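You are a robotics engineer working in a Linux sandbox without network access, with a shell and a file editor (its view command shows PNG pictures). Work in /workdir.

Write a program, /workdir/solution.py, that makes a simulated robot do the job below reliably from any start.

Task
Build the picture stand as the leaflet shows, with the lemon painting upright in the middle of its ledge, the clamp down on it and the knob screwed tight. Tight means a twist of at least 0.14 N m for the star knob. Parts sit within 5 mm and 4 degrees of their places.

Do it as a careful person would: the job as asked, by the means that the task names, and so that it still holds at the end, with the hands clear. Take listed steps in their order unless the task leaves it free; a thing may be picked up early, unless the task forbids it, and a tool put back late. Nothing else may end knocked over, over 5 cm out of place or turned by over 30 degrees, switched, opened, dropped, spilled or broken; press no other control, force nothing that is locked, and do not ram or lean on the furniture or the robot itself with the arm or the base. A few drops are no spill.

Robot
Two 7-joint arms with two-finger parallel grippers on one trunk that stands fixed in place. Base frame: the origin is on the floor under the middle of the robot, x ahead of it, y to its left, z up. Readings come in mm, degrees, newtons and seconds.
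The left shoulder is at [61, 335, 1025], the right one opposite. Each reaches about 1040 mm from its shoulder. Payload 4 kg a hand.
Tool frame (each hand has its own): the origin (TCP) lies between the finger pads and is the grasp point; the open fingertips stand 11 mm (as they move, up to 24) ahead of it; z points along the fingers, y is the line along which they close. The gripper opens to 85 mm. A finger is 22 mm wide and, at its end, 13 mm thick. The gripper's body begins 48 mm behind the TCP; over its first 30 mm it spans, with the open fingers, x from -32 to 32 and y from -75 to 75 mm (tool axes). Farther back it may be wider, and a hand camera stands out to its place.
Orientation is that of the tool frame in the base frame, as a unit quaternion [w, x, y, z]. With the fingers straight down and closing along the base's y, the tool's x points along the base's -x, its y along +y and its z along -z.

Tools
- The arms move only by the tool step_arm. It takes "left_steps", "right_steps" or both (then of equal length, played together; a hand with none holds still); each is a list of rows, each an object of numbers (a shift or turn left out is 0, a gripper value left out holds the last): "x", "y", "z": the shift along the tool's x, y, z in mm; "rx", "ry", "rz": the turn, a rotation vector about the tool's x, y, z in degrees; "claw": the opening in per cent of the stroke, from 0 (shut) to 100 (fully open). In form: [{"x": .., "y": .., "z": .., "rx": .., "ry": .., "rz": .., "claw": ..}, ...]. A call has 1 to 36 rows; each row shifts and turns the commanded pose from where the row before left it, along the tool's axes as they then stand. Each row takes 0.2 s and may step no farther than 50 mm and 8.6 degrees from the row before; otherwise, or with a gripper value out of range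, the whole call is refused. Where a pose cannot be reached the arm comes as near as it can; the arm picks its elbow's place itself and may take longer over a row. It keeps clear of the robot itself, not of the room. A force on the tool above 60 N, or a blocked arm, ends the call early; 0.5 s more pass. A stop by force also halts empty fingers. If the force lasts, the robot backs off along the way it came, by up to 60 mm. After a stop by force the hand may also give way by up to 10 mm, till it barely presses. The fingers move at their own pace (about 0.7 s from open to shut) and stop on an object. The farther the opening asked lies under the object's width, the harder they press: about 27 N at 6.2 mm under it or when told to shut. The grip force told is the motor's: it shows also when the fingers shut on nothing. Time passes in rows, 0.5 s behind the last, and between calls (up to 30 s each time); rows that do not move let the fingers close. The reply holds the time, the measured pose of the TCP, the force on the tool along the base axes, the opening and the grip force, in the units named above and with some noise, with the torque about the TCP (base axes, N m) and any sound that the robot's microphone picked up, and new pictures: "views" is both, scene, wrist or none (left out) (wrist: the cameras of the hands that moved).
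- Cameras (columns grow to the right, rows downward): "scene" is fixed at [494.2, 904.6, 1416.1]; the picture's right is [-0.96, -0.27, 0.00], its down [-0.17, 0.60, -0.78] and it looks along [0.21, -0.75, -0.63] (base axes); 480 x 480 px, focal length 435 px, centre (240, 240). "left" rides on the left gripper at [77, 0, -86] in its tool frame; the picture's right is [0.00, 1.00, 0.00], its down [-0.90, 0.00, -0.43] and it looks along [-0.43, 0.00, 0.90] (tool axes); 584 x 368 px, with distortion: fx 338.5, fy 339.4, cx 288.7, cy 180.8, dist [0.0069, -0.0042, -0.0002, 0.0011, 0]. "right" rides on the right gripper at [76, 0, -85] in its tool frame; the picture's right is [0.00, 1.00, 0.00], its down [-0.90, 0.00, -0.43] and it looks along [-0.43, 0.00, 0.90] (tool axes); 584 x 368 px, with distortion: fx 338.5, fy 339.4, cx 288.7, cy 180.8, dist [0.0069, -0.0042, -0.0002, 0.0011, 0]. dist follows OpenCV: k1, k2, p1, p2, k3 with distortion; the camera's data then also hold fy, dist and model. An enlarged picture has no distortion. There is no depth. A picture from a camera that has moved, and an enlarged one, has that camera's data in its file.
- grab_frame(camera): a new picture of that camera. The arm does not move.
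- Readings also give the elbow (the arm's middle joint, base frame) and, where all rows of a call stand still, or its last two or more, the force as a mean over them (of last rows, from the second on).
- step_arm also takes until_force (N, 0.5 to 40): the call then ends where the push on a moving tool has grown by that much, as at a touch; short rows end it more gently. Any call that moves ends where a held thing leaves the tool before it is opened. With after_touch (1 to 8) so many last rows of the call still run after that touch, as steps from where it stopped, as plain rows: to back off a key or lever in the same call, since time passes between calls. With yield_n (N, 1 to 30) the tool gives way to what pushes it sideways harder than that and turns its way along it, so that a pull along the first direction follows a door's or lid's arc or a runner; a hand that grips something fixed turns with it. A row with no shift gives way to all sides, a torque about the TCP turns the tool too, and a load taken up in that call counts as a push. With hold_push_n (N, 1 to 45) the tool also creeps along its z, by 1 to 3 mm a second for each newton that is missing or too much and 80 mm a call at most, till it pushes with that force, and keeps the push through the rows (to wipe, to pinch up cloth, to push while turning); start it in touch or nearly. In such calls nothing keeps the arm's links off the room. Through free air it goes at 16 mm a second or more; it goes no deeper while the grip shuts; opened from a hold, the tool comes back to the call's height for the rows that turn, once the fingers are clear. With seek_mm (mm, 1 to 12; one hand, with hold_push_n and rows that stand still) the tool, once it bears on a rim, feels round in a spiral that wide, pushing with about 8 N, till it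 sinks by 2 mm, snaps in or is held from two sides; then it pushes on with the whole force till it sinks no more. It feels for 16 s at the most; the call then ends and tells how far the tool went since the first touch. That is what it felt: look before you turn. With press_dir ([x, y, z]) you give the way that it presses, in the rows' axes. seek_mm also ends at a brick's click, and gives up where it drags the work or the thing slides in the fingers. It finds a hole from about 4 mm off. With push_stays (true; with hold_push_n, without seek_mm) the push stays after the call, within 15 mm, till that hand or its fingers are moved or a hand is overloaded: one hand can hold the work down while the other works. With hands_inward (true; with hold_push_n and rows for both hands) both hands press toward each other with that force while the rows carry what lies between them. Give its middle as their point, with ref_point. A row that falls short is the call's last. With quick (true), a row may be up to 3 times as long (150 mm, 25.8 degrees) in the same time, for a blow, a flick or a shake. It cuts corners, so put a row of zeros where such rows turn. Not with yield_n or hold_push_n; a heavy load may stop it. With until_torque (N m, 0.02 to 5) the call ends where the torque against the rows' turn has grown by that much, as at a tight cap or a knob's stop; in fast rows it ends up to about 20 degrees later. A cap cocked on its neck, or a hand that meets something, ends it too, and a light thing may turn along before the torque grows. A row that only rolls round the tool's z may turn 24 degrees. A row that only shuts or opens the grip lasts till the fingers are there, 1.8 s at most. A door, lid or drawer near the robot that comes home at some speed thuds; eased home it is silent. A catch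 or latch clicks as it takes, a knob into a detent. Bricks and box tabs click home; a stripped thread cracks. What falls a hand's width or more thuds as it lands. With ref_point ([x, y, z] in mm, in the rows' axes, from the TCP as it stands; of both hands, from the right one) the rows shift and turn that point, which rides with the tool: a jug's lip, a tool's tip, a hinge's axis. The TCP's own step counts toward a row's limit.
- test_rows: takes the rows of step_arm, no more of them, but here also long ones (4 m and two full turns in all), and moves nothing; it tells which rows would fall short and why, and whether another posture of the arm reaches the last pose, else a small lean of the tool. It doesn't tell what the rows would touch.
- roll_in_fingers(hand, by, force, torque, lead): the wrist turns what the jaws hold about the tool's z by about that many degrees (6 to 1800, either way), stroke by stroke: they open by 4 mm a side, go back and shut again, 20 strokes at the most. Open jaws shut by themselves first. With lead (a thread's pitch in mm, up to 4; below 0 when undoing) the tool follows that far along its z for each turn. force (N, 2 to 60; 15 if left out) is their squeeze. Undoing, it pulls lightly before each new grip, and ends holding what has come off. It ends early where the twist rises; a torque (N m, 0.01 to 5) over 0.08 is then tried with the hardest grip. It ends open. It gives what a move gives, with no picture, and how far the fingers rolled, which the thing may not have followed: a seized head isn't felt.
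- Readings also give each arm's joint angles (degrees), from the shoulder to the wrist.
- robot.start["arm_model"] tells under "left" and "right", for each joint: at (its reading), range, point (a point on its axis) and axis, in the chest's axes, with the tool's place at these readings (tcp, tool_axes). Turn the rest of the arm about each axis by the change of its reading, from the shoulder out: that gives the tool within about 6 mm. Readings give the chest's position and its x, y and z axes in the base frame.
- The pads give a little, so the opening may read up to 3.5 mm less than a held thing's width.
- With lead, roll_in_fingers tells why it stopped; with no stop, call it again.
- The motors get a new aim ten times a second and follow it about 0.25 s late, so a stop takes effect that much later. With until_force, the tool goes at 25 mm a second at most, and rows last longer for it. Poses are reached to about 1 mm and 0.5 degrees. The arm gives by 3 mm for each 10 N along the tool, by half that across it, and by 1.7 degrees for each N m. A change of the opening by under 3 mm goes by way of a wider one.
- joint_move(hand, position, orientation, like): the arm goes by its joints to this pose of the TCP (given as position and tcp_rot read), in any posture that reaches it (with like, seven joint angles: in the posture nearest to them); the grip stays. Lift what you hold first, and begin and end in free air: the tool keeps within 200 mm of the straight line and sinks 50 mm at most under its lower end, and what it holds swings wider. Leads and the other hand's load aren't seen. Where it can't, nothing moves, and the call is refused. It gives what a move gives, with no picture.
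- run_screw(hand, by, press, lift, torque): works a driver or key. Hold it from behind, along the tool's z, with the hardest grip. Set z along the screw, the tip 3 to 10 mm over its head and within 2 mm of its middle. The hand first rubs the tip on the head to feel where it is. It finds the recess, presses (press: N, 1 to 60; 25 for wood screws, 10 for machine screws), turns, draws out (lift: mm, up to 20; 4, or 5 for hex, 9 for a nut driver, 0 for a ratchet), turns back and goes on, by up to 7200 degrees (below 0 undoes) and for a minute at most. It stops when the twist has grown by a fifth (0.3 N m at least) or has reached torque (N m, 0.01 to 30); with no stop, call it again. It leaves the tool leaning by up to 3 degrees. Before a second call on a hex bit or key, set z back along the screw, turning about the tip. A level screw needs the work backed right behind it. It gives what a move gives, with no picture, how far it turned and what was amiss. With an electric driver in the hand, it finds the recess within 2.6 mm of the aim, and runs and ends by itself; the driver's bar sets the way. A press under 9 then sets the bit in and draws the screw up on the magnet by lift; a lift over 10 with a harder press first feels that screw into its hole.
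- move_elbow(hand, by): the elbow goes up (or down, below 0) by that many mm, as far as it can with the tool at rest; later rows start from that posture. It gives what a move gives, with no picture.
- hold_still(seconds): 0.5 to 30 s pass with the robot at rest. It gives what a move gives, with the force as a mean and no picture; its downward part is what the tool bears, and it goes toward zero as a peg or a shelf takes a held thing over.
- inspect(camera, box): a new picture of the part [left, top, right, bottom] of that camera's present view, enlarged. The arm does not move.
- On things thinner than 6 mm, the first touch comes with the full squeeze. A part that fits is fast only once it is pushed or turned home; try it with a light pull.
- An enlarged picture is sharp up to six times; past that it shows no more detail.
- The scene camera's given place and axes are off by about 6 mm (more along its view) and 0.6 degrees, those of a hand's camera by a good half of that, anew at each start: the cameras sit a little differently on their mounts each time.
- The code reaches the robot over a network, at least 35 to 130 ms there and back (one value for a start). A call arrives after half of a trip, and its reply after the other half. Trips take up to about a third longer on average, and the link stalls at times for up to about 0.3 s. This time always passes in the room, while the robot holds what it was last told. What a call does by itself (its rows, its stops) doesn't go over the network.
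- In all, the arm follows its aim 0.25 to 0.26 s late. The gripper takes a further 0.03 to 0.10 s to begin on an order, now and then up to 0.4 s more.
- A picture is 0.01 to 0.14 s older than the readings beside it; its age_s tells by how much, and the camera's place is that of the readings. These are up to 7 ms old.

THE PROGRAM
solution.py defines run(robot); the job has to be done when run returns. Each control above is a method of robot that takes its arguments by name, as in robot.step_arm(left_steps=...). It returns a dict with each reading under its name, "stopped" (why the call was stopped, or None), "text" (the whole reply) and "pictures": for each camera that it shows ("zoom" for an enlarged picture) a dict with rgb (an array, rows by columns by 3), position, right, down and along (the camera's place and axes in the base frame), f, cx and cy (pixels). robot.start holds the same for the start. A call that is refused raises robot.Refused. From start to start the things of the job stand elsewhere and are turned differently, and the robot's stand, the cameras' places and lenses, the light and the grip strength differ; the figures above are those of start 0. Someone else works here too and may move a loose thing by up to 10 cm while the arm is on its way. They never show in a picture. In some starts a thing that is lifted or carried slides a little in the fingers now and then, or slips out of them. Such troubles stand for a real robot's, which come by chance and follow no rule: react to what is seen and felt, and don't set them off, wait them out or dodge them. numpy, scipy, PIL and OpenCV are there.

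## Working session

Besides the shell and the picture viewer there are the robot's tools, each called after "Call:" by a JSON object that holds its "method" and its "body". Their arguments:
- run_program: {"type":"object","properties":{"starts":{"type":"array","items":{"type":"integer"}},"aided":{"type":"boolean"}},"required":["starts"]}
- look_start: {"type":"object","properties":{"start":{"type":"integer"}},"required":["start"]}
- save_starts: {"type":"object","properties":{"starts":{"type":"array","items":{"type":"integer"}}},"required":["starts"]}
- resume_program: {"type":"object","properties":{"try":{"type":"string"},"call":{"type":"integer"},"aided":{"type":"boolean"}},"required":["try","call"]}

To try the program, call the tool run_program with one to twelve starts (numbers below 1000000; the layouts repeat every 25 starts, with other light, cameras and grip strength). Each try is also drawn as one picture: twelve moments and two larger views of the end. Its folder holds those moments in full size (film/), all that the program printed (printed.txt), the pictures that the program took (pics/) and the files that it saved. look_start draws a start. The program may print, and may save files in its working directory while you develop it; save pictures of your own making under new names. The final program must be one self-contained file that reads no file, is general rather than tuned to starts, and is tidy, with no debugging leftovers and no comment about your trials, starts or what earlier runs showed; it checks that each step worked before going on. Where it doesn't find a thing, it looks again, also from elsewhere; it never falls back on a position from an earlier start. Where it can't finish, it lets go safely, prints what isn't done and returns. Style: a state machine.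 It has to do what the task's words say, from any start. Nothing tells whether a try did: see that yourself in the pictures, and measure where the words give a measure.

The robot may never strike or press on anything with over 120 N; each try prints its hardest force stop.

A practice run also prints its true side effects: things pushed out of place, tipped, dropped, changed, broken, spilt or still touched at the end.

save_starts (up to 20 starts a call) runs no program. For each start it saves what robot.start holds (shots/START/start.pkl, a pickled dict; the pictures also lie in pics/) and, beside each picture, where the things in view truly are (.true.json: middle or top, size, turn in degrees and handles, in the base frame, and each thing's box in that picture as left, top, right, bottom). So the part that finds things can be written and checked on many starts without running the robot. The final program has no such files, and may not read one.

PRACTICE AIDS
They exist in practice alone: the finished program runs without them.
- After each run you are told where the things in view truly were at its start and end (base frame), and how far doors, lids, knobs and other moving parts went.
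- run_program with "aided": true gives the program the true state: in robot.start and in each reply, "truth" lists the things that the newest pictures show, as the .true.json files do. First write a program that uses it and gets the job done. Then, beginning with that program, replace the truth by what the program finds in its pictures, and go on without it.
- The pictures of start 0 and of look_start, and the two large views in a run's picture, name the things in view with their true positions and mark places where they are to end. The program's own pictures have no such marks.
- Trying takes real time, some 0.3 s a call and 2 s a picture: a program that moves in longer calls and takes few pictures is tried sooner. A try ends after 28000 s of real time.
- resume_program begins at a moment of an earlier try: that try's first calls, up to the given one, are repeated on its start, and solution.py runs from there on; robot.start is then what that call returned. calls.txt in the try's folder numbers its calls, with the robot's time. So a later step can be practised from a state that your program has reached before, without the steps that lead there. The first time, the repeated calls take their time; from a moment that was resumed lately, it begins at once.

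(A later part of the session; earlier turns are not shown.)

```bash
cd /workdir/dev; cat f_*.py g_*.py h_*.py
```

```text
# ---------------------------------------------------------------- pictures

class Picture:
    """A hand camera's picture, tied to the pose that the tool had."""

    def __init__(self, data, arm, position, blockers):
        self.arm, self.blockers = arm, blockers
        self.rgb = np.ascontiguousarray(data["rgb"])
        self.height, self.width = self.rgb.shape[:2]
        self.f = float(data["f"])
        self.centre = np.array([data["cx"], data["cy"]]) - 0.5
        if "dist" in data:
            given = np.array([[self.f, 0, self.centre[0]], [0, data["fy"], self.centre[1]], [0, 0, 1]])
            square = given.copy()
            square[1, 1] = self.f
            maps = cv2.initUndistortRectifyMap(given, np.array(data["dist"], float), None, square,
                                               (self.width, self.height), cv2.CV_32FC1)
            self.rgb = cv2.remap(self.rgb, *maps, cv2.INTER_CUBIC, borderMode=cv2.BORDER_REPLICATE)
        axes = Rotation.from_matrix(np.stack([data[k] for k in ("right", "down", "along")], 1))
        self.tool = frame(position, axes.as_matrix() @ CAMERA_MOUNT[:3, :3].T)
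        self.tone = cv2.GaussianBlur(np.sqrt(self.rgb.astype(np.float32) / 255.0), (0, 0), 0.6)

    @property
    def pose(self):
        return self.tool @ self.arm.mount

    def project(self, points, pose=None):
        """Pixels and depths of base-frame points."""
        c = apply(inv(self.pose if pose is None else pose), points)
        depth = np.maximum(c[..., 2], 1e-3)
        return self.centre + self.f * c[..., :2] / depth[..., None], depth

    def rays(self, pixels):
        xy = (pixels - self.centre) / self.f
        return np.concatenate([xy, np.ones(xy.shape[:-1] + (1,))], -1)

    def on_plane(self, pixels, z):
        T = self.pose
        d = self.rays(pixels) @ T[:3, :3].T
        return T[:3, 3] + d * (z - T[2, 3]) / d[..., 2:]

    def inside(self, pixels, border=0.0):
        return ((pixels >= border) & (pixels <= (self.width - 1 - border, self.height - 1 - border))).all(-1)

    def unblocked(self, hiders=None):
        """Mask of the pixels that neither the robot nor the hiders cover."""
        mask = np.full((self.height, self.width), 255, np.uint8)
        b = self.blockers if hiders is None else Boxes.join([self.blockers, hiders])
        solids = Boxes(b.centre, b.axes, b.half + b.radius[:, None] + 2.0, b.radius)
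        for corners in solids.corners().reshape(-1, 8, 3):
            pixels, depth = self.project(corners)
            if depth.min() > 15.0:
                cv2.fillConvexPoly(mask, cv2.convexHull(pixels.clip(-4000, 4000).astype(np.int32)), 0)
        mask[:3] = mask[-3:] = mask[:, :3] = mask[:, -3:] = 0
        return mask

    def from_above(self, image, grid, z, mode=cv2.INTER_LINEAR):
        """The image redrawn on a level plane; rows run along x and columns along y."""
        T = inv(self.pose)
        K = np.array([[self.f, 0, self.centre[0]], [0, self.f, self.centre[1]], [0, 0, 1]])
        plane = np.array([[0, grid.step, grid.x0], [grid.step, 0, grid.y0], [0, 0, z], [0, 0, 1]])
        H = K @ T[:3] @ plane
        out = cv2.warpPerspective(image, H, grid.shape[::-1], flags=mode | cv2.WARP_INVERSE_MAP)
        rows, columns = np.ogrid[:grid.shape[0], :grid.shape[1]]
        out[H[2, 0] * columns + H[2, 1] * rows + H[2, 2] < 20.0] = 0
        return out


class Grid:
    def __init__(self, x0, x1, y0, y1, step):
        self.x0, self.y0, self.step = x0, y0, step
        self.shape = (int((x1 - x0) / step), int((y1 - y0) / step))

    def place(self, row, column):
        return np.stack([self.x0 + row * self.step, self.y0 + column * self.step], -1)


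def grain_matches(pictures, table):
    """Pixels of the same spots of the table's grain in pairs of pictures."""
    grid = Grid(450.0, 1050.0, -700.0, 850.0, 1.0)
    maps = []
    for picture in pictures:
        grey = picture.from_above(picture.tone.mean(2), grid, table, cv2.INTER_CUBIC)
        detail = cv2.GaussianBlur(grey, (0, 0), 0.9) - cv2.GaussianBlur(grey, (0, 0), 4.0)
        detail /= np.sqrt(cv2.GaussianBlur(detail ** 2, (0, 0), 8.0)) + 0.002
        seen = picture.from_above(picture.unblocked(), grid, table, cv2.INTER_NEAREST)
        calm = cv2.blur(np.abs(cv2.GaussianBlur(grey, (0, 0), 2.0) - cv2.GaussianBlur(grey, (0, 0), 6.0)), (5, 5))
        usable = cv2.erode(seen & ((calm < 0.022) * np.uint8(255)), np.ones((25, 25), np.uint8))
        maps.append((np.clip(128 + 45 * detail, 0, 255).astype(np.uint8), usable))
    matches = []
    for i, j in itertools.combinations(range(len(pictures)), 2):
        spots = cv2.goodFeaturesToTrack(maps[i][0], 150, 0.05, 14, mask=maps[i][1] & maps[j][1], blockSize=11)
        if spots is None:
            continue
        spots = spots[:, 0].astype(int)
        spots = spots[((spots > 30) & (spots < np.array(grid.shape[::-1]) - 31)).all(1)]
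        start = []
        for c, r in spots:
            score = cv2.matchTemplate(maps[j][0][r - 30:r + 31, c - 30:c + 31],
                                      maps[i][0][r - 13:r + 14, c - 13:c + 14], cv2.TM_CCOEFF_NORMED)
            _, best, _, (dc, dr) = cv2.minMaxLoc(score)
            if best > 0.65:
                start.append((c, r, c + dc - 17, r + dr - 17))
        if len(start) < 6:
            continue
        a, b = (np.array(start, np.float32)[:, k:k + 2].copy() for k in (0, 2))
        b, found, _ = cv2.calcOpticalFlowPyrLK(maps[i][0], maps[j][0], a, b, winSize=(25, 25), maxLevel=0,
                                               flags=cv2.OPTFLOW_USE_INITIAL_FLOW)
        pixels = []
        for picture, spot in ((pictures[i], a), (pictures[j], b)):
            xy = grid.place(spot[:, 1], spot[:, 0])[found[:, 0] > 0].astype(float)
            pixels.append(picture.project(np.c_[xy, np.full(len(xy), table)])[0])
        matches.append((pictures[i], pictures[j], *pixels))
    return matches


def calibrate(arms, pictures):
    """Finds where the cameras sit on their mounts; returns the table's height."""
    def residuals(x):
        for arm, v in zip(arms, x[:12].reshape(2, 6)):
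            arm.mount = frame(CAMERA_MOUNT[:3, 3] + v[:3], CAMERA_MOUNT[:3, :3] @ rot(v[3:]))
        z = TABLE_HEIGHT + x[12]
        return np.concatenate([(p.on_plane(a, z) - q.on_plane(b, z))[:, :2] for p, q, a, b in matches])

    def solve(x, scales, table_spread):
        spread = np.r_[np.tile([3.0, 3.0, 6.0, 0.5, 0.5, 0.5], 2), table_spread]
        share = np.concatenate([np.full(len(m[2]), 10.0 / (10 + len(m[2]))) for m in matches])
        for scale in scales:
            r = residuals(x)
            J = np.stack([(residuals(x + 0.01 * e) - r).ravel() / 0.01 for e in np.eye(13)], 1)
            w = np.repeat(3.0 * share / (1.0 + (r ** 2).sum(1) / scale ** 2) ** 2, 2)
            x = x - np.linalg.solve((J.T * w) @ J + np.diag(spread ** -2.0), (J.T * w) @ r.ravel() + x / spread ** 2)
        return x

    x = np.zeros(13)
    for scales in ((8.0, 4.0, 2.0, 1.0, 0.7), (1.0, 0.7, 0.7, 0.7)):
        matches = grain_matches(pictures, TABLE_HEIGHT + x[12])
        if sum(len(m[2]) for m in matches) < 60:
            raise Trouble("too little of the table's grain was seen to calibrate the cameras")
        x = solve(x, scales, 30.0)
        residuals(x)
    free = x[12]
    if abs(x[12]) < 3.0:
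        x = solve(x, (0.7, 0.7), 0.02)
    if np.median(np.linalg.norm(residuals(x), axis=1)) > 1.0:
        raise Trouble("the cameras' calibration did not settle")
    print("table", free, np.median(np.linalg.norm(residuals(x), axis=1)), x.round(2))  # DEV
    return TABLE_HEIGHT + x[12]


# ------------------------------------------------------------ part models

class Shape:
    """A rigid model: boxes for collisions and hiding, edge samples for matching pictures."""

    def __init__(self):
        self.boxes = Boxes.of([])
        self.rows = np.zeros((0, 14))

    def edge(self, a, b, n1, n2, radius):
        """A convex edge from a to b between faces with normals n1 and n2, rounded by radius."""
        a, b, n1, n2 = (np.asarray(v, float) for v in (a, b, n1, n2))
        length = np.linalg.norm(b - a)
        n = int(length / 1.5 + 0.73)
        ends = min(0.3, (min(radius, 3.0) + 0.5) / length) if n > 2 else 0.0
        t = ends + (1 - 2 * ends) * (np.arange(n) + 0.5) / max(n, 1)
        core = a + t[:, None] * (b - a) - radius * (n1 + n2) / (1.0 + n1 @ n2)
        rest = np.r_[unit(b - a), n1, n2, radius, length / max(n, 1)]
        self.rows = np.r_[self.rows, np.c_[core, np.tile(rest, (n, 1))]]

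    def outline(self, points, normal, radius, closed=True):
        """The rim of a face; the face lies to the left, seen from outside."""
        points = np.asarray(points, float)
        for a, b in zip(points if closed else points[:-1], np.roll(points, -1, 0)):
            self.edge(a, b, normal, unit(np.cross(b - a, normal)), radius)

    def block(self, span, radius=1.0, T=np.eye(4), edges=True):
        box = Boxes.of([span]).at(T)
        self.boxes = Boxes.join([self.boxes, box])
        c, A, h = box.centre[0], box.axes[0].T, box.half[0]
        for i, s, t in itertools.product(range(3 * edges), (-1, 1), (-1, 1)):
            j, k = (i + 1) % 3, (i + 2) % 3
            middle = c + s * h[j] * A[j] + t * h[k] * A[k]
            self.edge(middle - h[i] * A[i], middle + h[i] * A[i], s * A[j], t * A[k], radius)

    def hole(self, x, z, half_x, half_y, up, T=np.eye(4)):
        corners = [(x + s * half_x, t * half_y, z) for s, t in ((1, 1), (1, -1), (-1, -1), (-1, 1))]
        self.outline(apply(T, corners[::up]), up * T[:3, 2], 1.5)

    def ring(self, T, radius, inward=False, rounding=0.3):
        a = np.linspace(0, 2 * np.pi, max(12, int(radius * 3)), endpoint=False)[::-1 if inward else 1]
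        self.outline(apply(T, radius * 1.01 * np.c_[np.cos(a), np.sin(a), 0 * a]), T[:3, 2], rounding)

    def rod(self, radius, z0, z1):
        side = radius * 0.7
        self.block((-side, side, -side, side, z0, z1), edges=False)
        for s, t in itertools.product((-1, 1), repeat=2):
            self.edge((s * radius, t * radius, z0), (s * radius, t * radius, z1), s * EX, t * EY, radius)

    def taper(self, levels):
        """A tip whose section goes through the levels (z, half width, half thickness)."""
        for (z0, x0, y0), (z1, x1, y1) in zip(levels, levels[1:]):
            self.block((-x1, x1, -y1, y1, z0, z1), edges=False)
            for s, t in itertools.product((-1, 1), repeat=2):
                self.edge((s * x0, t * y0, z0), (s * x1, t * y1, z1),
                          unit((s * (z1 - z0), 0, x0 - x1)), unit((0, t * (z1 - z0), y0 - y1)), 0.4)
        self.outline([(x1, y1, z1), (-x1, y1, z1), (-x1, -y1, z1), (x1, -y1, z1)], EZ, 0.4)

    def finish(self):
        """Drops the samples that lie on joints between blocks."""
        core, n1, n2, radius = self.rows[:, :3], self.rows[:, 6:9], self.rows[:, 9:12], self.rows[:, 12:13]
        corner = core + radius * (n1 + n2) / (1.0 + (n1 * n2).sum(1, keepdims=True))
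        covered = []
        for a, b in ((1, 1), (1, -1), (-1, 1)):
            d = (corner + 0.6 * (a * n1 + b * n2))[:, None] - self.boxes.centre
            covered.append((np.abs(np.einsum("pbi,bij->pbj", d, self.boxes.axes)) < self.boxes.half).all(2).any(1))
        rim = ~covered[0] & ~covered[1] & covered[2]
        self.rows = self.rows[~np.any(covered, 0) | (rim & (radius[:, 0] == 1.5)) | (radius[:, 0] < 0.5)]
        corners = self.boxes.corners()
        self.middle = (corners.min(0) + corners.max(0)) / 2
        self.size = np.linalg.norm(corners - self.middle, axis=1).max()
        return self

    def resting_poses(self, twins):
        """The ways it can lie on a table, centred over the origin, the steadiest first."""
        points = self.boxes.corners()
        weight = np.average(self.boxes.centre, 0, self.boxes.half.prod(1))
        found = []
        for plane in np.unique(ConvexHull(points).equations.round(4), axis=0):
            down, height = plane[:3], -(plane[:3] @ weight + plane[3])
            if any((twin[:3, :3] @ down) @ other > 0.97 for twin in twins for _, other, _ in found):
                continue
            R = tool_frame((0, 0, 0), -down, np.cross(-down, EX if abs(down[0]) < 0.8 else EY))[:3, :3].T
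            foot = ((points - weight) @ R.T)[np.abs(points @ down + plane[3]) < 0.3, :2]
            margin = -ConvexHull(foot, qhull_options="QJ").equations[:, 2].max()
            if margin > 0.11 * height:
                middle = R @ self.middle
                found.append((margin / height, down, frame((-middle[0], -middle[1], -plane[3]), R)))
        return [T for _, _, T in sorted(found, key=lambda f: -f[0])]


ORDER = ("mast", "right post", "left post", "ledge", "rail", "painting", "clamp", "knob")
BEAM = shift(0.0, -22.5, 46.0) @ turn(EX, -12.0)
MORTISE = 28.0
MAST_TOP = 290.0 - MORTISE
POST_SPACING = 90.0
INSERT = shift(0.0, -17.0, 36.0) @ turn(EX, 90.0)
STAR = (29.0, 42.7)
IN_REST = shift(z=6.0)


def base_shape():
    s = Shape()
    for k in (1, -1):
        s.block((k * 114.2, k * 135.8, -102.3, 102.3, 0, 38), 3.0)
    s.block((-117, 117, 62.3, 87.5, 9.5, 29), 3.0)
    s.block((-114, 114, -30, 22, -33.8, 0), T=BEAM)
    s.hole(0, 0, 14.0, 7.0, 1, BEAM)
    for k in (1, -1):
        s.hole(k * POST_SPACING, 0, 10.0, 8.0, 1, BEAM)
    return s.finish()


def mast_shape():
    s = Shape()
    s.block((-14, 14, -7, 7, 0, 273.5))
    s.taper([(273.5, 14, 7), (283.3, 12.3, 5.4), (290, 7.5, 3.5)])
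    s.rows = s.rows[np.abs(s.rows[:, 2] - 272.5) > 0.01]
    return s.finish()


def post_shape():
    s = Shape()
    s.block((-10, 10, -8, 8, 0, 163))
    s.block((-6, 6, -5, 5, 163, 181))
    return s.finish()


def ledge_shape():
    s = Shape()
    s.block((-110, 110, -44, -9.2, 0, 13))
    s.block((-110, 110, -44, -35, 12.99, 21))
    s.block((-26, 26, -13.9, 16.7, 0, 36))
    s.hole(0, 36, 14.45, 7.4, 1)
    s.hole(0, 0, 14.45, 7.4, -1)
    return s.finish()


def rail_shape():
    s = Shape()
    s.block((-110, 110, -14, 14, 0, 18))
    for z, up in ((18, 1), (0, -1)):
        s.hole(0, z, 14.45, 7.45, up)
        for k in (1, -1):
            s.hole(k * POST_SPACING, z, 6.45, 5.4, up)
    return s.finish()


def painting_shape():
    s = Shape()
    s.block((-100, 100, -8.6, 8.6, 0, 160), 0.6)
    return s.finish()


def clamp_shape():
    s = Shape()
    s.block((-25, 25, -16.5, 16.4, 0, 54))
    s.block((-25, 25, -42.4, -16.5, 0, 9))
    s.block((-25, 25, -42.4, -33.3, -8, 0))
    s.hole(0, 54, 14.5, 7.35, 1)
    s.hole(0, 0, 14.5, 7.35, -1)
    s.ring(INSERT, 5.4)
    s.ring(INSERT, 3.2, True)
    return s.finish()


def knob_shape():
    s = Shape()
    s.rod(3.0, 0, 12.5)
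    s.rod(7.0, 12.5, STAR[0])
    s.ring(shift(z=12.5) @ turn(EX, 180), 7.0, rounding=0.45)
    a = np.radians(np.arange(12) * 30.0)
    star = np.tile([15.6, 12.1], 6)[:, None] * np.c_[np.cos(a), np.sin(a), 0 * a]
    s.outline(star + STAR[1] * EZ, EZ, 1.0)
    s.outline(star[::-1] + STAR[0] * EZ, -EZ, 1.0)
    for k in range(0, 12, 2):
        s.edge(star[k] + STAR[0] * EZ, star[k] + STAR[1] * EZ, unit(np.cross(star[k] - star[k - 1], EZ)),
               unit(np.cross(star[k + 1] - star[k], EZ)), 2.0)
    for k in range(3):
        s.block((-7, 7, -12, 12, *STAR), T=turn(EZ, 60 * k), edges=False)
    return s.finish()


def rest_shape():
    s = Shape()
    for k in (1, -1):
        s.block((-60, 60, k * 9.2, k * 35, 0, 22))
    s.block((-60, 60, -9.2, 9.2, 0, 5.7), edges=False)
    return s.finish()


def block_shape():
    s = Shape()
    s.block((-30, 30, -30, 30, 0, 19))
    s.ring(shift(z=19), 3.6, True)
    return s.finish()


class Grip:
    """Tool poses, in a part's frame, that close on two opposite faces of a box of it."""

    def __init__(self, shape, span, axis, anchors, cost, T=np.eye(4),
                 depths=(1.0, 3.0, 5.0, 9.0, 14.0), angles=np.arange(0.0, 360.0, 15.0)):
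        low, high = np.array(span, float).reshape(3, 2).T
        self.width = high[axis] - low[axis]
        closing, tip = np.eye(3)[axis], fingertip(self.width)
        turns = np.array([tool_frame((0, 0, 0), rot(closing, a) @ np.roll(closing, 1), side * closing)
                          for a in angles for side in (1, -1)])
        t, a, d = (g.ravel() for g in np.meshgrid(range(len(turns)), range(len(anchors)), depths))
        poses = turns[t]
        poses[:, :3, 3] = np.array(anchors, float)[a] + poses[:, :3, 2] * (d - tip)[:, None]
        pad = np.array([(x, 0, tip - z, 1) for x in np.linspace(-9, 9, 5) for z in np.linspace(1.5, 34.5, 12)])
        spots = (poses @ pad.T)[:, :3].transpose(0, 2, 1)
        area = 13.2 * ((spots > low) & (spots < high)).all(2).sum(1)
        poses = T @ poses
        room = np.minimum(*(gap(hand_boxes(self.width + 12.0).at(poses @ shift(z=-back)), shape.boxes, 10.0)
                            for back in (0.0, 20.0)))
        keep = (area > 110.0) & (room > 2.5)
        self.poses = poses[keep]
        self.cost = (50.0 * np.maximum(0.0, 1.0 - area / 330.0) + np.broadcast_to(cost, len(anchors))[a])[keep]


def stick_grips(shape, half_x, half_y, length, best):
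    heights = np.arange(55.0, length - 20.0, 15.0)
    span, anchors = (-half_x, half_x, -half_y, half_y, 0, length), heights[:, None] * EZ
    return [Grip(shape, span, axis, anchors, 0.15 * np.abs(heights - best) + 10.0 * axis) for axis in (0, 1)]


def base_grips(shape):
    places = np.arange(-80.0, 81.0, 20.0)
    return [Grip(shape, (-114, 114, -30, 22, -34, 0), 1, [(x, -4, -17) for x in places],
                 0.4 * np.abs(places), BEAM, depths=(3.0, 7.0, 11.0))]


def ledge_grips(shape):
    places = np.array([-95.0, -75.0, -55.0, 55.0, 75.0, 95.0])
    sleeve = [(0, y, z) for y in (-6, 0, 6) for z in (18, 24, 29)]
    return [Grip(shape, (-26, 26, -13.9, 16.7, 0, 36), 0, sleeve, 0.0, depths=(3.0, 8.0, 13.0)),
            Grip(shape, (-110, 110, -44, -9.2, 0, 13), 1, [(x, -26.6, 6.5) for x in places], 0.3 * np.abs(places)),
            Grip(shape, (-110, 110, -44, -35, 0, 21), 2, [(x, -30, 10.5) for x in places], 0.4 * np.abs(places))]


def rail_grips(shape):
    places = np.arange(-90.0, 91.0, 15.0)
    return [Grip(shape, (-110, 110, -14, 14, 0, 18), axis, [(x, 0, 9) for x in places],
                 0.15 * np.abs(places), depths=(-6.0, -2.0, 1.0, 3.5, 6.0, 11.0)) for axis in (1, 2)]


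def painting_grips(shape):
    rim = [(x, 0, z) for x in np.arange(-90.0, 91.0, 15.0) for z in (8, 152)]
    rim += [(x, 0, z) for x in (-92, 92) for z in np.arange(20.0, 141.0, 20.0)]
    return [Grip(shape, (-100, 100, -8.6, 8.6, 0, 160), 1, rim, [0.25 * abs(x) for x, _, _ in rim],
                 depths=(3.0, 7.0, 12.0))]


def clamp_grips(shape):
    span, depths = (-25, 25, -16.5, 16.4, 0, 54), (3.0, 8.0, 13.0)
    return [Grip(shape, span, 0, [(0, 0, z) for z in (18, 27, 36)], (2.0, 0.0, 2.0), depths=depths),
            Grip(shape, span, 1, [(x, 0, 34) for x in (-10, 0, 10)], 15.0, depths=depths),
            Grip(shape, span, 2, [(x, 0, 27) for x in (-10, 0, 10)], 15.0, depths=depths)]


def knob_grips(shape):
    span = (-9, 9, -13.5, 13.5, *STAR)
    return [Grip(shape, span, 1, [(0, 0, 36)], 0.0, turn(EZ, a), depths=(2.0, 6.0)) for a in (0, 60, 120)]


class Part:
    """A thing on the table: its model, its place in the stand and what is known of it.

    The seat is given in the beam's frame, and the entry is the lift above the seat at which the
    part first meets the stand. Twins are the turns that leave it the same.
    """

    def __init__(self, name, shape, material, usual, grips=None, seat=None, entry=0.0, twins=()):
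        self.name, self.shape, self.material, self.seat, self.entry = name, shape, material, seat, entry
        self.grips = grips(shape) if grips else []
        self.twins = self.lookalikes = [np.eye(4), *twins]
        self.rests = [moved(usual, -apply(usual, shape.middle) * (1, 1, 0))]
        self.rests += [T for T in shape.resting_poses(self.twins)
                       if all(T[2, :3] @ (usual @ twin)[2, :3] < 0.97 for twin in self.twins)]
        self.layings = self.rests
        self.pose = self.hold = self.last_seen = None
        self.fitted = self.upset = False

    def boxes(self):
        return self.shape.boxes.at(self.pose)


def half_turns(height):
    return [turn(EZ, 180)] + [shift(z=height) @ turn(axis, 180) for axis in (EX, EY)]


def make_parts():
    upright, lying, clamp_seat = np.eye(4), turn(EX, -90), shift(z=173.0)
    parts = [Part("base", base_shape(), "beech", upright, base_grips),
             Part("mast", mast_shape(), "beech", shift(z=7) @ lying, lambda s: stick_grips(s, 14, 7, 273, 100),
                  shift(z=-MORTISE), MORTISE, [turn(EZ, 180)])]
    parts += [Part(f"{side} post", post_shape(), "beech", shift(z=8) @ lying,
                   lambda s: stick_grips(s, 10, 8, 163, 85), shift(x, 0, -MORTISE), MORTISE, [turn(EZ, 180)])
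              for side, x in (("right", POST_SPACING), ("left", -POST_SPACING))]
    parts += [Part("ledge", ledge_shape(), "beech", upright, ledge_grips, shift(), MAST_TOP),
              Part("rail", rail_shape(), "beech", upright, rail_grips, shift(z=163.0 - MORTISE), 127.0,
                   half_turns(18.0)),
              Part("painting", painting_shape(), "canvas", IN_REST, painting_grips, shift(0, -24.0, 13.0), 23.0),
              Part("clamp", clamp_shape(), "beech", shift(z=16.4) @ lying, clamp_grips, clamp_seat, MAST_TOP - 173.0),
              Part("knob", knob_shape(), "plastic", upright, knob_grips, clamp_seat @ INSERT, 0.0,
                   [turn(EZ, a) for a in range(60, 360, 60)]),
              Part("rest", rest_shape(), "walnut", upright, twins=[turn(EZ, 180)]),
              Part("block", block_shape(), "walnut", upright, twins=[turn(EZ, a) for a in (90, 180, 270)])]
    parts = {part.name: part for part in parts}
    parts["painting"].lookalikes = [np.eye(4)] + half_turns(160.0)
    return parts
```

```bash
cd /workdir/dev; cat i_*.py j_*.py k_*.py
```

```text
# ----------------------------------------------------------- model fitting

def visible_edges(shape, T, picture, blockers, spacing=4.0):
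    """Edge samples in view: model points, model tangents, whether outline, and length in mm."""
    camera = picture.pose
    eye = apply(inv(T), camera[:3, 3])
    pixel = np.linalg.norm(eye - shape.middle) / picture.f
    stride = max(1, int(spacing * pixel / 1.5))
    rows = shape.rows[stride // 2::stride]
    core, tangent, n1, n2, radius = rows[:, :3], rows[:, 3:6], rows[:, 6:9], rows[:, 9:12], rows[:, 12:13]
    view = unit(eye - core)
    f1, f2 = (view * n1).sum(1), (view * n2).sum(1)
    crease = (f1 > 0.06) & (f2 > 0.06)
    side = unit(np.cross(tangent, view))
    side *= np.sign((side * (n1 + n2)).sum(1, keepdims=True))
    normal = np.where(crease[:, None], unit(n1 + n2), side)
    points = core + radius * normal
    keep = np.maximum(f1, f2) > 0.0
    keep &= ~(crease & ((radius[:, 0] > 2.5) | ((n1 * n2).sum(1) > 0.5)))
    keep &= np.abs((tangent * view).sum(1)) < 0.95
    placed = apply(T, points)
    keep &= picture.inside(picture.project(placed, camera)[0], 5.0) & (placed[:, 2] > TABLE_HEIGHT + 3.5)
    index = np.flatnonzero(keep)
    index = index[~hidden(eye, points[index] + 1.2 * view[index], shape.boxes, 1.0)]
    index = index[~hidden(camera[:3, 3], apply(T, points[index] + 1.2 * view[index]), blockers, 0.3)]
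    return points[index], tangent[index], ~crease[index], rows[index, 13] * stride


def edge_candidates(picture, pixels, along, normals, reach):
    """Offsets in pixels and strengths of the three best edges across each sample."""
    offsets = np.arange(-reach - 3, reach + 4, dtype=float)
    spots = (pixels[:, None, None] + normals[:, None, None] * offsets[:, None]
             + along[:, None, None] * np.array([-3.0, -1.0, 1.0, 3.0])[:, None, None]).astype(np.float32)
    spots = spots.reshape(len(pixels), -1, 2)
    profile = cv2.remap(picture.tone, spots, None, cv2.INTER_LINEAR, borderMode=cv2.BORDER_REPLICATE)
    profile = profile.reshape(len(pixels), 4, -1, 3).mean(1)
    slope = (profile[:, 3:-1] - profile[:, 1:-3]) * 0.75 + (profile[:, 4:] - profile[:, :-4]) * 0.125
    chroma = slope - slope.mean(2, keepdims=True)
    g = np.sqrt((slope ** 2).mean(2) + 6.0 * (chroma ** 2).mean(2))
    left, middle, right = g[:, :-2], g[:, 1:-1], g[:, 2:]
    strength = np.where((middle >= left) & (middle > right), middle, 0.0)
    fine = offsets[3:-3] + 0.5 * (left - right) / np.minimum(left - 2 * middle + right, -1e-6)
    best = np.argsort(-strength, 1)[:, :3]
    return np.take_along_axis(fine, best, 1), np.take_along_axis(strength, best, 1)


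class Freedom:
    """A small unknown motion about a pivot frame; spread holds its six deviations (mm, degrees)."""

    def __init__(self, pivot, spread):
        self.pivot, self.spread = pivot, np.maximum(np.asarray(spread, float), 1e-3)
        self.back, self.x = np.linalg.inv(pivot), np.zeros(6)

    def change(self):
        return self.pivot @ frame(self.x[:3], rot(self.x[3:])) @ self.back

    def slopes(self, points, normals):
        lever = np.cross(points - self.pivot[:3, 3], normals)
        return np.c_[normals @ self.pivot[:3, :3], np.radians(lever) @ self.pivot[:3, :3]]


class Body:
    """A shape whose pose is fitted.

    Seen is the length of its edges in view and support the share that the pictures bear out;
    weakest is that share for the edges that fix it along its worst axis.
    """

    def __init__(self, shape, start, *freedoms):
        self.shape, self.start, self.freedoms = shape, start, freedoms
        self.support = self.weakest = self.seen = 0.0

    @property
    def pose(self):
        T = self.start
        for freedom in self.freedoms[::-1]:
            T = freedom.change() @ T
        return T


class Evidence:
    """The edges found in one picture near where a body's pose predicts them."""

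    def __init__(self, body, picture, wobble, blockers, reach):
        self.body, self.picture, self.wobble = body, picture, wobble
        T = wobble.change() @ body.pose
        self.points, tangents, outline, self.length = visible_edges(body.shape, T, picture, blockers)
        if len(self.points) < 4:
            return
        placed = apply(T, self.points)
        pixels, depth = picture.project(placed)
        along = unit(picture.project(apply(T, self.points + 0.5 * tangents))[0] - pixels)
        self.normals, self.scale = along[:, ::-1] * (1, -1), depth / picture.f
        span = int(np.clip(reach / np.median(self.scale), 3, 45))
        offsets, strength = edge_candidates(picture, pixels, along, self.normals, span)
        self.found = (pixels * self.normals).sum(1)[:, None] + offsets
        self.quality = strength ** 2 / (strength ** 2 + 0.025 ** 2) * (strength > 0.008)
        self.quality *= 0.5 + 0.5 * strength / (strength.max(1, keepdims=True) + 1e-6)
        self.sigma = np.hypot(np.where(outline, 0.2, 0.4), 0.35 * self.scale)
        across = np.c_[self.normals, -(self.normals * (pixels - picture.centre)).sum(1) / picture.f]
        across = across @ picture.pose[:3, :3].T
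        self.slopes = {f: f.slopes(placed, across) for f in (wobble, *body.freedoms)}
        self.counts = (self.length * np.where(outline, 1.0, 0.5))[:, None] * (across @ T[:3, :3]) ** 2

    def pull(self, slack):
        """Miss in mm, likeness and weight of each sample, with the candidates judged at the given slack."""
        pixels = self.picture.project(apply(self.wobble.change() @ self.body.pose, self.points))[0]
        miss = (self.found - (pixels * self.normals).sum(1)[:, None]) * self.scale[:, None]
        like = self.quality / (1.0 + (miss / np.hypot(slack, 1.5 * self.sigma)[:, None]) ** 2 / 2) ** 2
        best = like.argmax(1)[:, None]
        miss, like = (np.take_along_axis(v, best, 1)[:, 0] for v in (miss, like))
        return miss, like, like * self.length / 15.0 / (self.sigma ** 2 + 0.25 * slack ** 2)


def fit_bodies(bodies, pictures, hiders, reach=6.0):
    """Fits the bodies' freedoms to the pictures' edges; each viewpoint may be a little off."""
    wobbles = {}
    for picture in pictures:
        place = picture.pose[:3, 3]
        same = [w for w in wobbles.values() if np.linalg.norm(w.pivot[:3, 3] - place) < 1.0]
        wobbles[picture] = same[0] if same else Freedom(picture.pose, (0.4, 0.4, 0.4, 0.07, 0.07, 0.07))
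    freedoms = list(dict.fromkeys([f for body in bodies for f in body.freedoms] + list(wobbles.values())))
    slots = {f: np.arange(6 * k, 6 * k + 6) for k, f in enumerate(freedoms)}
    prior = np.concatenate([f.spread for f in freedoms]) ** -2.0
    for window in reach / 2.0 ** np.arange(np.ceil(np.log2(reach)) + 1):
        solids = {body: body.shape.boxes.at(body.pose) for body in bodies}
        evidence = [Evidence(body, picture, wobbles[picture], Boxes.join(
                        [picture.blockers, hiders] + [solids[b] for b in bodies if b is not body]), window + 0.5)
                    for body in bodies for picture in pictures]
        for slack in window * np.array([0.5, 0.35, 0.25, 0.2] if window > 1.0 else [0.4, 0.2, 0.0, 0.0]):
            H, g = np.diag(prior), -prior * np.concatenate([f.x for f in freedoms])
            tally = {body: np.zeros((2, 3)) for body in bodies}
            for item in (item for item in evidence if len(item.points) >= 4):
                miss, like, w = item.pull(slack)
                J, where = np.hstack(list(item.slopes.values())), np.concatenate([slots[f] for f in item.slopes])
                H[np.ix_(where, where)] += (J.T * w) @ J
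                g[where] += (J.T * w) @ miss
                tally[item.body] += like @ item.counts, item.counts.sum(0)
            step = np.linalg.solve(H, g)
            for f in freedoms:
                f.x = f.x + step[slots[f]]
    for body, (support, seen) in tally.items():
        body.support, body.seen = support.sum() / max(seen.sum(), 1.0), seen.sum()
        body.weakest = ((support + 3.0 * body.support) / (seen + 3.0)).min()


# ------------------------------------------------------------ finding things

DIRECTIONS = 16
LEMON_SPOTS = {"lemon": ((-35, 48), (35, 48), (0, 72)), "teal": ((-70, 130), (70, 130), (40, 145), (-40, 145)),
               "cloth": ((-85, 12), (85, 12))}


def table_colour(pictures, table):
    grid = Grid(560.0, 900.0, -420.0, 600.0, 8.0)
    return np.median(np.concatenate([
        p.from_above(p.tone, grid, table)[p.from_above(p.unblocked(), grid, table, cv2.INTER_NEAREST) > 0]
        for p in pictures]), 0)


def colour_of(picture, material, blur=1.0):
    """An image in which the material stands out from the table, and a mask of where it may be."""
    ratio = cv2.GaussianBlur(picture.tone, (0, 0), blur) / picture.arm.table_colour + 0.02
    light, blue = ratio.mean(2), ratio[..., 2] / ratio[..., 0]
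    if material == "beech":
        return np.log(light), (light > 1.06) & (blue < 1.13)
    if material == "walnut":
        purple = np.log(ratio[..., 0] * ratio[..., 2] / ratio[..., 1] ** 2)
        return 6.0 * np.clip(purple, 0.0, 0.06), (purple > 0.025) & (blue < 1.11)
    if material == "plastic":
        return np.log(blue), (light < 1.15) & (blue > 1.17) & (blue < 1.42)
    if material == "canvas":
        return np.clip((blue - 1.3) / 0.2, 0.0, 1.0) * light ** 2 * 0.5, blue > 1.35
    masks = {"teal": blue > 1.4, "lemon": blue < 0.75, "cloth": (blue > 1.07) & (blue < 1.35),
             "paper": (light > 1.15) & (blue > 1.13), "off table": blue > 1.09}
    return light, masks[material]


class Overhead:
    """Where a material and its edges lie on level planes, by the vote of several pictures."""

    def __init__(self, pictures, grid, material, hiders=None):
        self.grid, self.layers, self.sources = grid, {}, []
        for picture in pictures:
            scale = (picture.pose[2, 3] - TABLE_HEIGHT + 40.0) / picture.f
            contrast, mask = colour_of(picture, material, float(np.clip(0.6 * grid.step / scale, 0.8, 6.0)))
            seen = picture.unblocked(hiders) > 0
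            self.sources.append((picture, np.dstack([contrast, mask, seen]).astype(np.float32)))

    def layer(self, z):
        """Edge strength by outward direction, the material's share, and the number of views."""
        z = 4.0 * round(z / 4.0)
        if z not in self.layers:
            total = np.zeros((4,) + self.grid.shape, np.float32)
            for picture, image in self.sources:
                contrast, mask, seen = cv2.split(picture.from_above(image, self.grid, z))
                seen = cv2.erode((seen > 0.99).astype(np.float32), np.ones((3, 3)))
                gx, gy = (-cv2.Sobel(contrast, cv2.CV_32F, *order, scale=0.125) for order in ((0, 1), (1, 0)))
                norm = np.sqrt(gx ** 2 + gy ** 2 + 0.03 ** 2)
                total += seen * np.stack([gx / norm, gy / norm, mask, seen])
            gx, gy, share = total[:3] / np.maximum(total[3], 1.0)
            size = np.hypot(gx, gy) + 1e-6
            angles = np.arange(DIRECTIONS) * 2 * np.pi / DIRECTIONS
            edges = [np.maximum(gx * float(np.cos(a)) + gy * float(np.sin(a)), 0) ** 3 / size ** 2 for a in angles]
            self.layers[z] = [cv2.dilate(e, np.ones((2, 2))) for e in edges], share, total[3]
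        return self.layers[z]


def top_outline(shape, rest):
    """Points of a resting shape's outline from above, with outward angles and weights."""
    rows = shape.rows
    n1, n2, tangent = (rows[:, k:k + 3] @ rest[:3, :3].T for k in (6, 9, 3))
    outward = unit(np.cross(tangent, EZ))
    outward *= np.sign((outward * (n1 + n2)).sum(1, keepdims=True))
    points = apply(rest, rows[:, :3]) + rows[:, 12:13] * (outward + 0.5 * EZ)
    keep = (np.maximum(n1[:, 2], n2[:, 2]) > 0.3) & (np.minimum(n1[:, 2], n2[:, 2]) < 0.1)
    keep &= (np.abs(tangent[:, 2]) < 0.7) & (np.abs((outward * (n1 + n2)).sum(1)) > 0.3)
    beside = points + 2.5 * outward
    beside[:, 2] = -5.0
    keep &= ~hidden(1e5 * EZ, beside, shape.boxes.at(rest))
    points, angle = points[keep], np.arctan2(outward[keep, 1], outward[keep, 0])
    side = np.round(angle / (np.pi / 2) + 0.01).astype(int) % 4
    chosen = [np.flatnonzero(side == k) for k in range(4)]
    chosen = [c[np.linspace(0, len(c) - 1, min(len(c) // 2 + 1, 12)).astype(int)] for c in chosen if len(c)]
    return [(points[c], angle[c]) for c in chosen]


def likely_poses(part, rest, overhead, table, count=6):
    """The best matches of a resting part's outline, as (score, pose)."""
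    grid, sides = overhead.grid, top_outline(part.shape, rest)
    period = 360.0
    for twin in part.lookalikes:
        R = (rest @ twin @ inv(rest))[:3, :3]
        if R[2, 2] > 0.99 and abs(heading(R)) > 1.0:
            period = min(period, abs(heading(R)))
    reach = max(np.linalg.norm(points[:, :2], axis=1).max() for points, _ in sides)
    yaws = np.linspace(0.0, period, int(np.radians(period) * max(reach, 35.0) / (2.2 * grid.step)) + 1)[:-1]
    pad, (h, w) = int(reach / grid.step) + 4, grid.shape
    padded = {}

    def shifted(z, index, xy):
        key = round(z / 4.0), index
        if key not in padded:
            edges, share, _ = overhead.layer(z)
            padded[key] = np.pad(share if index is None else edges[index], pad)
        r, c = np.round(xy / grid.step).astype(int) + pad
        return padded[key][r:r + h, c:c + w]

    peaks = []
    for yaw in yaws:
        R = rot(EZ, yaw)[:2, :2]
        edge, inside = np.ones((h, w), np.float32), np.zeros((h, w), np.float32)
        for points, angles in sides:
            angles = angles + np.radians(yaw)
            bins = np.round(angles * DIRECTIONS / (2 * np.pi)).astype(int) % DIRECTIONS
            spots, heights = points[:, :2] @ R.T, table + points[:, 2]
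            inner = spots - 4.5 * np.c_[np.cos(angles), np.sin(angles)]
            edge *= 0.15 + sum(shifted(*v) for v in zip(heights, bins, spots)) / len(spots)
            inside += sum(shifted(z, None, xy) for z, xy in zip(heights[::3], inner[::3])) / len(inner[::3])
        score = (edge ** (1.0 / len(sides)) - 0.15) * (0.3 + 0.7 * inside / len(sides))
        for _ in range(3):
            _, best, _, (c, r) = cv2.minMaxLoc(score)
            peaks.append((best, *grid.place(r - 0.5, c - 0.5), yaw))
            cv2.circle(score, (c, r), int(15.0 / grid.step), 0.0, -1)
    kept = []
    for peak in sorted(peaks, reverse=True):
        if len(kept) < count and all(np.hypot(peak[1] - k[1], peak[2] - k[2]) > 14.0
                                     or abs(wrap((peak[3] - k[3]) * 360.0 / period)) * period / 360.0 > 20.0
                                     for k in kept):
            kept.append(peak)
    return [(score, frame((x, y, table), rot(EZ, yaw)) @ rest) for score, x, y, yaw in kept]


def lemons_seen(T, pictures, blockers):
    """From -1 to 1: how well the colours on the painting's face agree with the pose T."""
    votes = []
    for picture, solids in zip(pictures, blockers):
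        eye = picture.pose[:3, 3]
        if unit(apply(inv(T), eye) - 80.0 * EZ)[1] > -0.2:
            continue
        for material, spots in LEMON_SPOTS.items():
            points = apply(T, [(x, -9.0, z) for x, z in spots])
            pixels = picture.project(points)[0]
            pixels = pixels[picture.inside(pixels, 3.0) & ~hidden(eye, points, solids)].round().astype(int)
            if len(pixels):
                votes += list(2.0 * colour_of(picture, material)[1][pixels[:, 1], pixels[:, 0]] - 1.0)
    return sum(votes) / (len(votes) + 2.0)


def on_table(shape, T, shift_spread=4.0):
    """The freedom of a shape that lies on the table."""
    return Freedom(frame(apply(T, shape.middle)),
                   (shift_spread, shift_spread, 0, 0, 0, 1.5 + 50.0 * shift_spread / shape.size))


def refit(part, T, pictures, things, reach=6.0):
    """The body of a part that lies on the table near the pose T."""
    body = Body(part.shape, T, on_table(part.shape, T))
    fit_bodies([body], pictures, things, reach)
    return body


def locate(part, pictures, overhead, rests, things, table):
    """The best reading of where a part lies, clear of the known things, as (quality, pose)."""
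    candidates = [c for rest in rests for c in likely_poses(part, rest, overhead, table, 8)]
    candidates.sort(key=lambda c: -c[0])
    candidates = [(score, T) for score, T in candidates if gap(part.shape.boxes.at(T[None]), things)[0] > -5.0]
    results = [(0.0, None)]
    for score, T in candidates[:5]:
        if score < max(0.2, 0.7 * candidates[0][0]):
            break
        fit = refit(part, T, pictures, things)
        pose, quality = fit.pose, np.sqrt(score * fit.support) * min(1.0, fit.seen / 60.0)
        if part.material == "canvas":
            blockers = [Boxes.join([p.blockers, things]) for p in pictures]
            agreement, k = max((lemons_seen(pose @ twin, pictures, blockers), -k)
                               for k, twin in enumerate(part.lookalikes))
            pose, quality = pose @ part.lookalikes[-k], quality * (0.8 + 0.3 * agreement)
        results.append((quality, pose))
    print("   ", part.name, [round(float(r[0]), 2) for r in results[1:]])  # DEV
    return max(results, key=lambda r: r[0])


def survey_room(room, pictures):
    """Finds the table's front edge, the wall at its right end and the leaflet's foot."""
    grid = Grid(380.0, 1200.0, -800.0, 800.0, 4.0)
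    xs, ys = grid.place(np.arange(grid.shape[0]), np.zeros(grid.shape[0]))[:, 0], grid.y0 + 4.0 * np.arange(grid.shape[1])
    _, off, views_seen = Overhead(pictures, grid, "off table").layer(room.table)

    def border(places, share, seen):
        """Where, along the places, what isn't the table gives way to the table."""
        vote = np.cumsum((2.0 * share - 1.0) * np.minimum(seen, 20.0))
        return places[np.argmax(vote)] + grid.step / 2 if vote.max() > 40.0 else None

    seen = views_seen > 0
    middle = seen & (np.abs(ys - 50.0) < 450.0)
    room.front = border(xs[xs < 700], *(v[xs < 700] for v in share_of(off, middle, 1))) or room.front
    band = seen & ((xs > room.front + 30.0) & (xs < 900.0))[:, None]
    wall = border(ys[ys < -400], *(v[ys < -400] for v in share_of(off, band, 0)))
    room.wall = room.wall if wall is None else wall + 5.0
    paper = (Overhead(pictures, grid, "paper").layer(room.table)[1] > 0.7) & (xs > 760.0)[:, None] & (ys > room.wall + 200.0)
    paper = ndimage.binary_opening(ndimage.binary_closing(paper, iterations=2), iterations=2)
    labels, n = ndimage.label(paper)
    if n:
        sheet = labels == 1 + np.argmax(np.bincount(labels.ravel())[1:])
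        foot = np.c_[xs[sheet.argmax(0)], ys][sheet.any(0)]
        room.place_leaflet(foot)


def share_of(values, where, axis):
    count = where.sum(axis)
    return (values * where).sum(axis) / np.maximum(count, 1), count


# ---------------------------------------------------------- the work place

SURVEY = {"right": (((730, -110), 20, 76, 90), ((680, -400), -40, 66, 140), ((720, -310), -5, 72, 180),
                    ((730, -40), 30, 70, 200), ((730, -300), 0, 76, 270)),
          "left": (((700, 470), 5, 76, 90), ((690, 520), 15, 72, 165), ((720, 260), -10, 72, 180),
                   ((720, 60), -35, 70, 210), ((730, 200), -10, 76, 270))}
RESTING_PLACES = ((400, 300, 1090), (340, 270, 1150), (420, 330, 1300), (380, 520, 1150))


def swept(arm, track, opening=85.0):
    """Boxes of the arm at the postures of a track."""
    tools, points = arm.kin.forward(track[np.unique(np.linspace(0, len(track) - 1, 4).astype(int))])
    limbs = limb_boxes(arm.kin, points)
    return Boxes.join([limbs.item(i) for i in range(len(tools))] + [hand_boxes(opening).at(T) for T in tools])


def views(target, distance, azimuth, elevation, rolls):
    """Tool poses whose camera looks at the target, a little above the fingers in its picture."""
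    z, x = rot(EZ, azimuth) @ rot(EY, elevation) @ EX, rot(EZ, azimuth) @ EY
    camera = frame(np.asarray(target) - distance * z, np.stack([x, np.cross(z, x), z], 1))
    return np.array([camera @ turn(EZ, roll) @ turn(EX, -5.0) @ inv(CAMERA_MOUNT) for roll in rolls])


class Room:
    """The table and what bounds it; cautious until it has been seen."""

    def __init__(self):
        self.table, self.front, self.wall = TABLE_HEIGHT, 440.0, -450.0
        self.leaflet, self.leaflet_half = shift(900.0, 300.0), 400.0
        self.clutter = 200.0

    def place_leaflet(self, foot):
        """From points on the near outline of its white sheet, most of which lie on its foot."""
        fits = []
        for angle in np.arange(-30.0, 30.5, 1.0):
            local = foot @ rot(EZ, angle)[:2, :2]
            near = np.percentile(local[:, 0], 8)
            fits.append(((np.abs(local[:, 0] - near) < 6.0).sum(), angle, near))
        count, angle, near = max(fits)
        if count > 50:
            local = foot @ rot(EZ, angle)[:2, :2]
            along = local[local[:, 0] < near + 15.0, 1]
            self.leaflet = turn(EZ, angle) @ shift(near - 5.0, (along.min() + along.max()) / 2)
            self.leaflet_half = max(np.ptp(along) / 2 + 15.0, 450.0 - np.ptp(along) / 2)

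    def boxes(self):
        top, half = self.table, self.leaflet_half
        leaflet = Boxes.of([(x, 300, -half, half, top, top + z) for x, z in ((0, 70), (25, 150), (55, 285))])
        return Boxes.join([leaflet.at(self.leaflet),
                           Boxes.of([(self.front, 1400, -900, 1600, top - 60, top + self.clutter),
                                     (-600, 1400, self.wall - 200, self.wall, 0, 2600),
                                     (self.front, 1400, self.wall + 1260, 1600, top, top + 70)])])


class Cell:
    """The robot among the things: free moves and pictures.

    Drawn is how far the robot has moved the painting's rest from its place.
    """

    def __init__(self, robot):
        self.rig = Rig(robot)
        self.arms = list(self.rig.arms.values())
        self.room = Room()
        self.parts = make_parts()
        self.drawn = np.eye(4)
        self.rng = np.random.default_rng(0)

    def things(self, *without):
        """Boxes of the parts that stand or lie at known places."""
        return Boxes.join(part.boxes() for part in self.parts.values()
                          if part.pose is not None and part.hold is None and part not in without)

    def lose(self, part, upset=False):
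        """Notes that the part has to be looked for; upset, it may lie on any side."""
        part.last_seen, part.pose, part.hold = apply(part.pose, part.shape.middle), None, None
        part.upset |= upset

    def obstacles(self, *without):
        return Boxes.join([self.room.boxes(), self.things(*without)])

    def space(self, arm):
        load = arm.load.shape.boxes.at(arm.load.hold) if arm.load else None
        return Space(arm.kin, self.obstacles(), Boxes.join([TRUNK, self.rig.other(arm).boxes()]), arm.opening, load)

    def way_to(self, arm, q, straight=True):
        """Joint waypoints to the posture q, or None; a load stays over the table if it can."""
        space = self.space(arm)
        for space.brink in ([self.room.front] if arm.load else []) + [-np.inf]:
            path = space.route(arm.joints, q, self.rng, straight)
            if path:
                return [leg for a, b in zip([arm.joints] + path, path) for leg in space.legs(a, b)]
        return None

    def reach(self, arm, q):
        """Moves through free air to the posture q; tells whether there was a way."""
        for attempt in range(5):
            way = self.way_to(arm, q, attempt < 2)
            if way is None:
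                return False
            if all(arm.swing(leg) for leg in way):
                return True
        return False

    def travel(self, arm, q):
        """Reaches the posture q, with the other arm parked first if need be."""
        if not self.reach(arm, q):
            self.park(self.rig.other(arm), swept(arm, np.linspace(arm.joints, q, 4)))
            if not self.reach(arm, q):
                raise Trouble(f"no free way for the {arm.name} arm")

    def go_to_any(self, arm, poses, costs=0.0, keep_clear=None):
        """Travels to the best of the poses; tells whether one could be reached."""
        space, costs = self.space(arm), np.broadcast_to(costs, len(poses))
        if keep_clear is not None:
            space.robot = Boxes.join([space.robot, keep_clear])
        near = np.flatnonzero(space.within_reach(poses))
        near, failed = near[np.argsort(costs[near])], []
        for some in np.split(near, np.arange(150, len(near), 150)):
            index, q, swivel, _ = space.postures(poses[some], 8.0)
            cost = (costs[some][index] + 0.25 * np.abs(swivel)
                    + 0.4 * np.linalg.norm((q - arm.joints) * JOINT_COST, axis=1))
            for batch in np.split(q[np.argsort(cost)], np.arange(300, len(q), 300)):
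                for goal in batch[space.clearance(batch) >= 25.0] if len(batch) else ():
                    if all(np.abs(goal - other).max() > 40.0 for other in failed):
                        if self.reach(arm, goal):
                            return True
                        failed.append(goal)
                    if len(failed) == 2:
                        return False
        return False

    def picture(self, arm, points=None):
        """A picture of the arm's camera, enlarged about the points if some are given."""
        arm.steady()
        robot, box = self.rig.robot, None
        if points is not None:
            c = apply(inv(arm.pose @ arm.mount), points)
            pixels = LENS[1:] + LENS[0] * c[:, :2] / np.maximum(c[:, 2:], 20.0)
            low, high = np.maximum(pixels.min(0), 0), np.minimum(pixels.max(0), PICTURE_SIZE)
            share = max(((high - low) / PICTURE_SIZE).max(), 1 / 6)
            if share < 0.85:
                corner = np.clip((low + high - share * PICTURE_SIZE) / 2, 0, (1 - share) * PICTURE_SIZE)
                box = np.r_[corner, corner + share * PICTURE_SIZE].tolist()
        if box is None:
            data = robot.grab_frame(camera=arm.name)["pictures"][arm.name]
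        else:
            data = robot.inspect(camera=arm.name, box=box)["pictures"]["zoom"]
        fingers = finger_boxes(arm.opening).at(arm.pose).grown(2.0)
        return Picture(data, arm, arm.pose[:3, 3], Boxes.join([fingers, self.rig.other(arm).boxes(False)]))

    def park(self, arm, keep_clear=None):
        """Takes the arm back from the table's middle, unless it holds a part."""
        side = 1.0 if arm.name == "left" else -1.0
        poses = np.array([tool_frame((x, side * y, z), rot(EY, -lean) @ -EZ, rot(EZ, roll) @ EY)
                          for x, y, z in RESTING_PLACES for lean in (0, 25, 60) for roll in range(0, 360, 45)])
        costs = np.repeat(25.0 * np.arange(len(RESTING_PLACES)), 24)
        return not arm.load and (self.go_to_any(arm, poses, costs, keep_clear) or self.go_to_any(arm, poses, costs))

    def survey(self, arm, variety=0.0):
        """Pictures of the arm's side of the table from several places; variety scatters them."""
        pictures = []
        for (x, y), azimuth, elevation, roll in SURVEY[arm.name]:
            x, y, azimuth = (x, y, azimuth) + variety * self.rng.uniform(-1.0, 1.0, 3) * (80.0, 60.0, 30.0)
            turns = np.array([0, 20, -20, 40, -40])
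            poses = np.concatenate([views((x, y, self.room.table), distance, azimuth, elevation, roll + turns)
                                    for distance in (460.0, 520.0)])
            if self.go_to_any(arm, poses, np.r_[np.abs(turns), np.abs(turns) + 15]):
                pictures.append(self.picture(arm))
        return pictures
```

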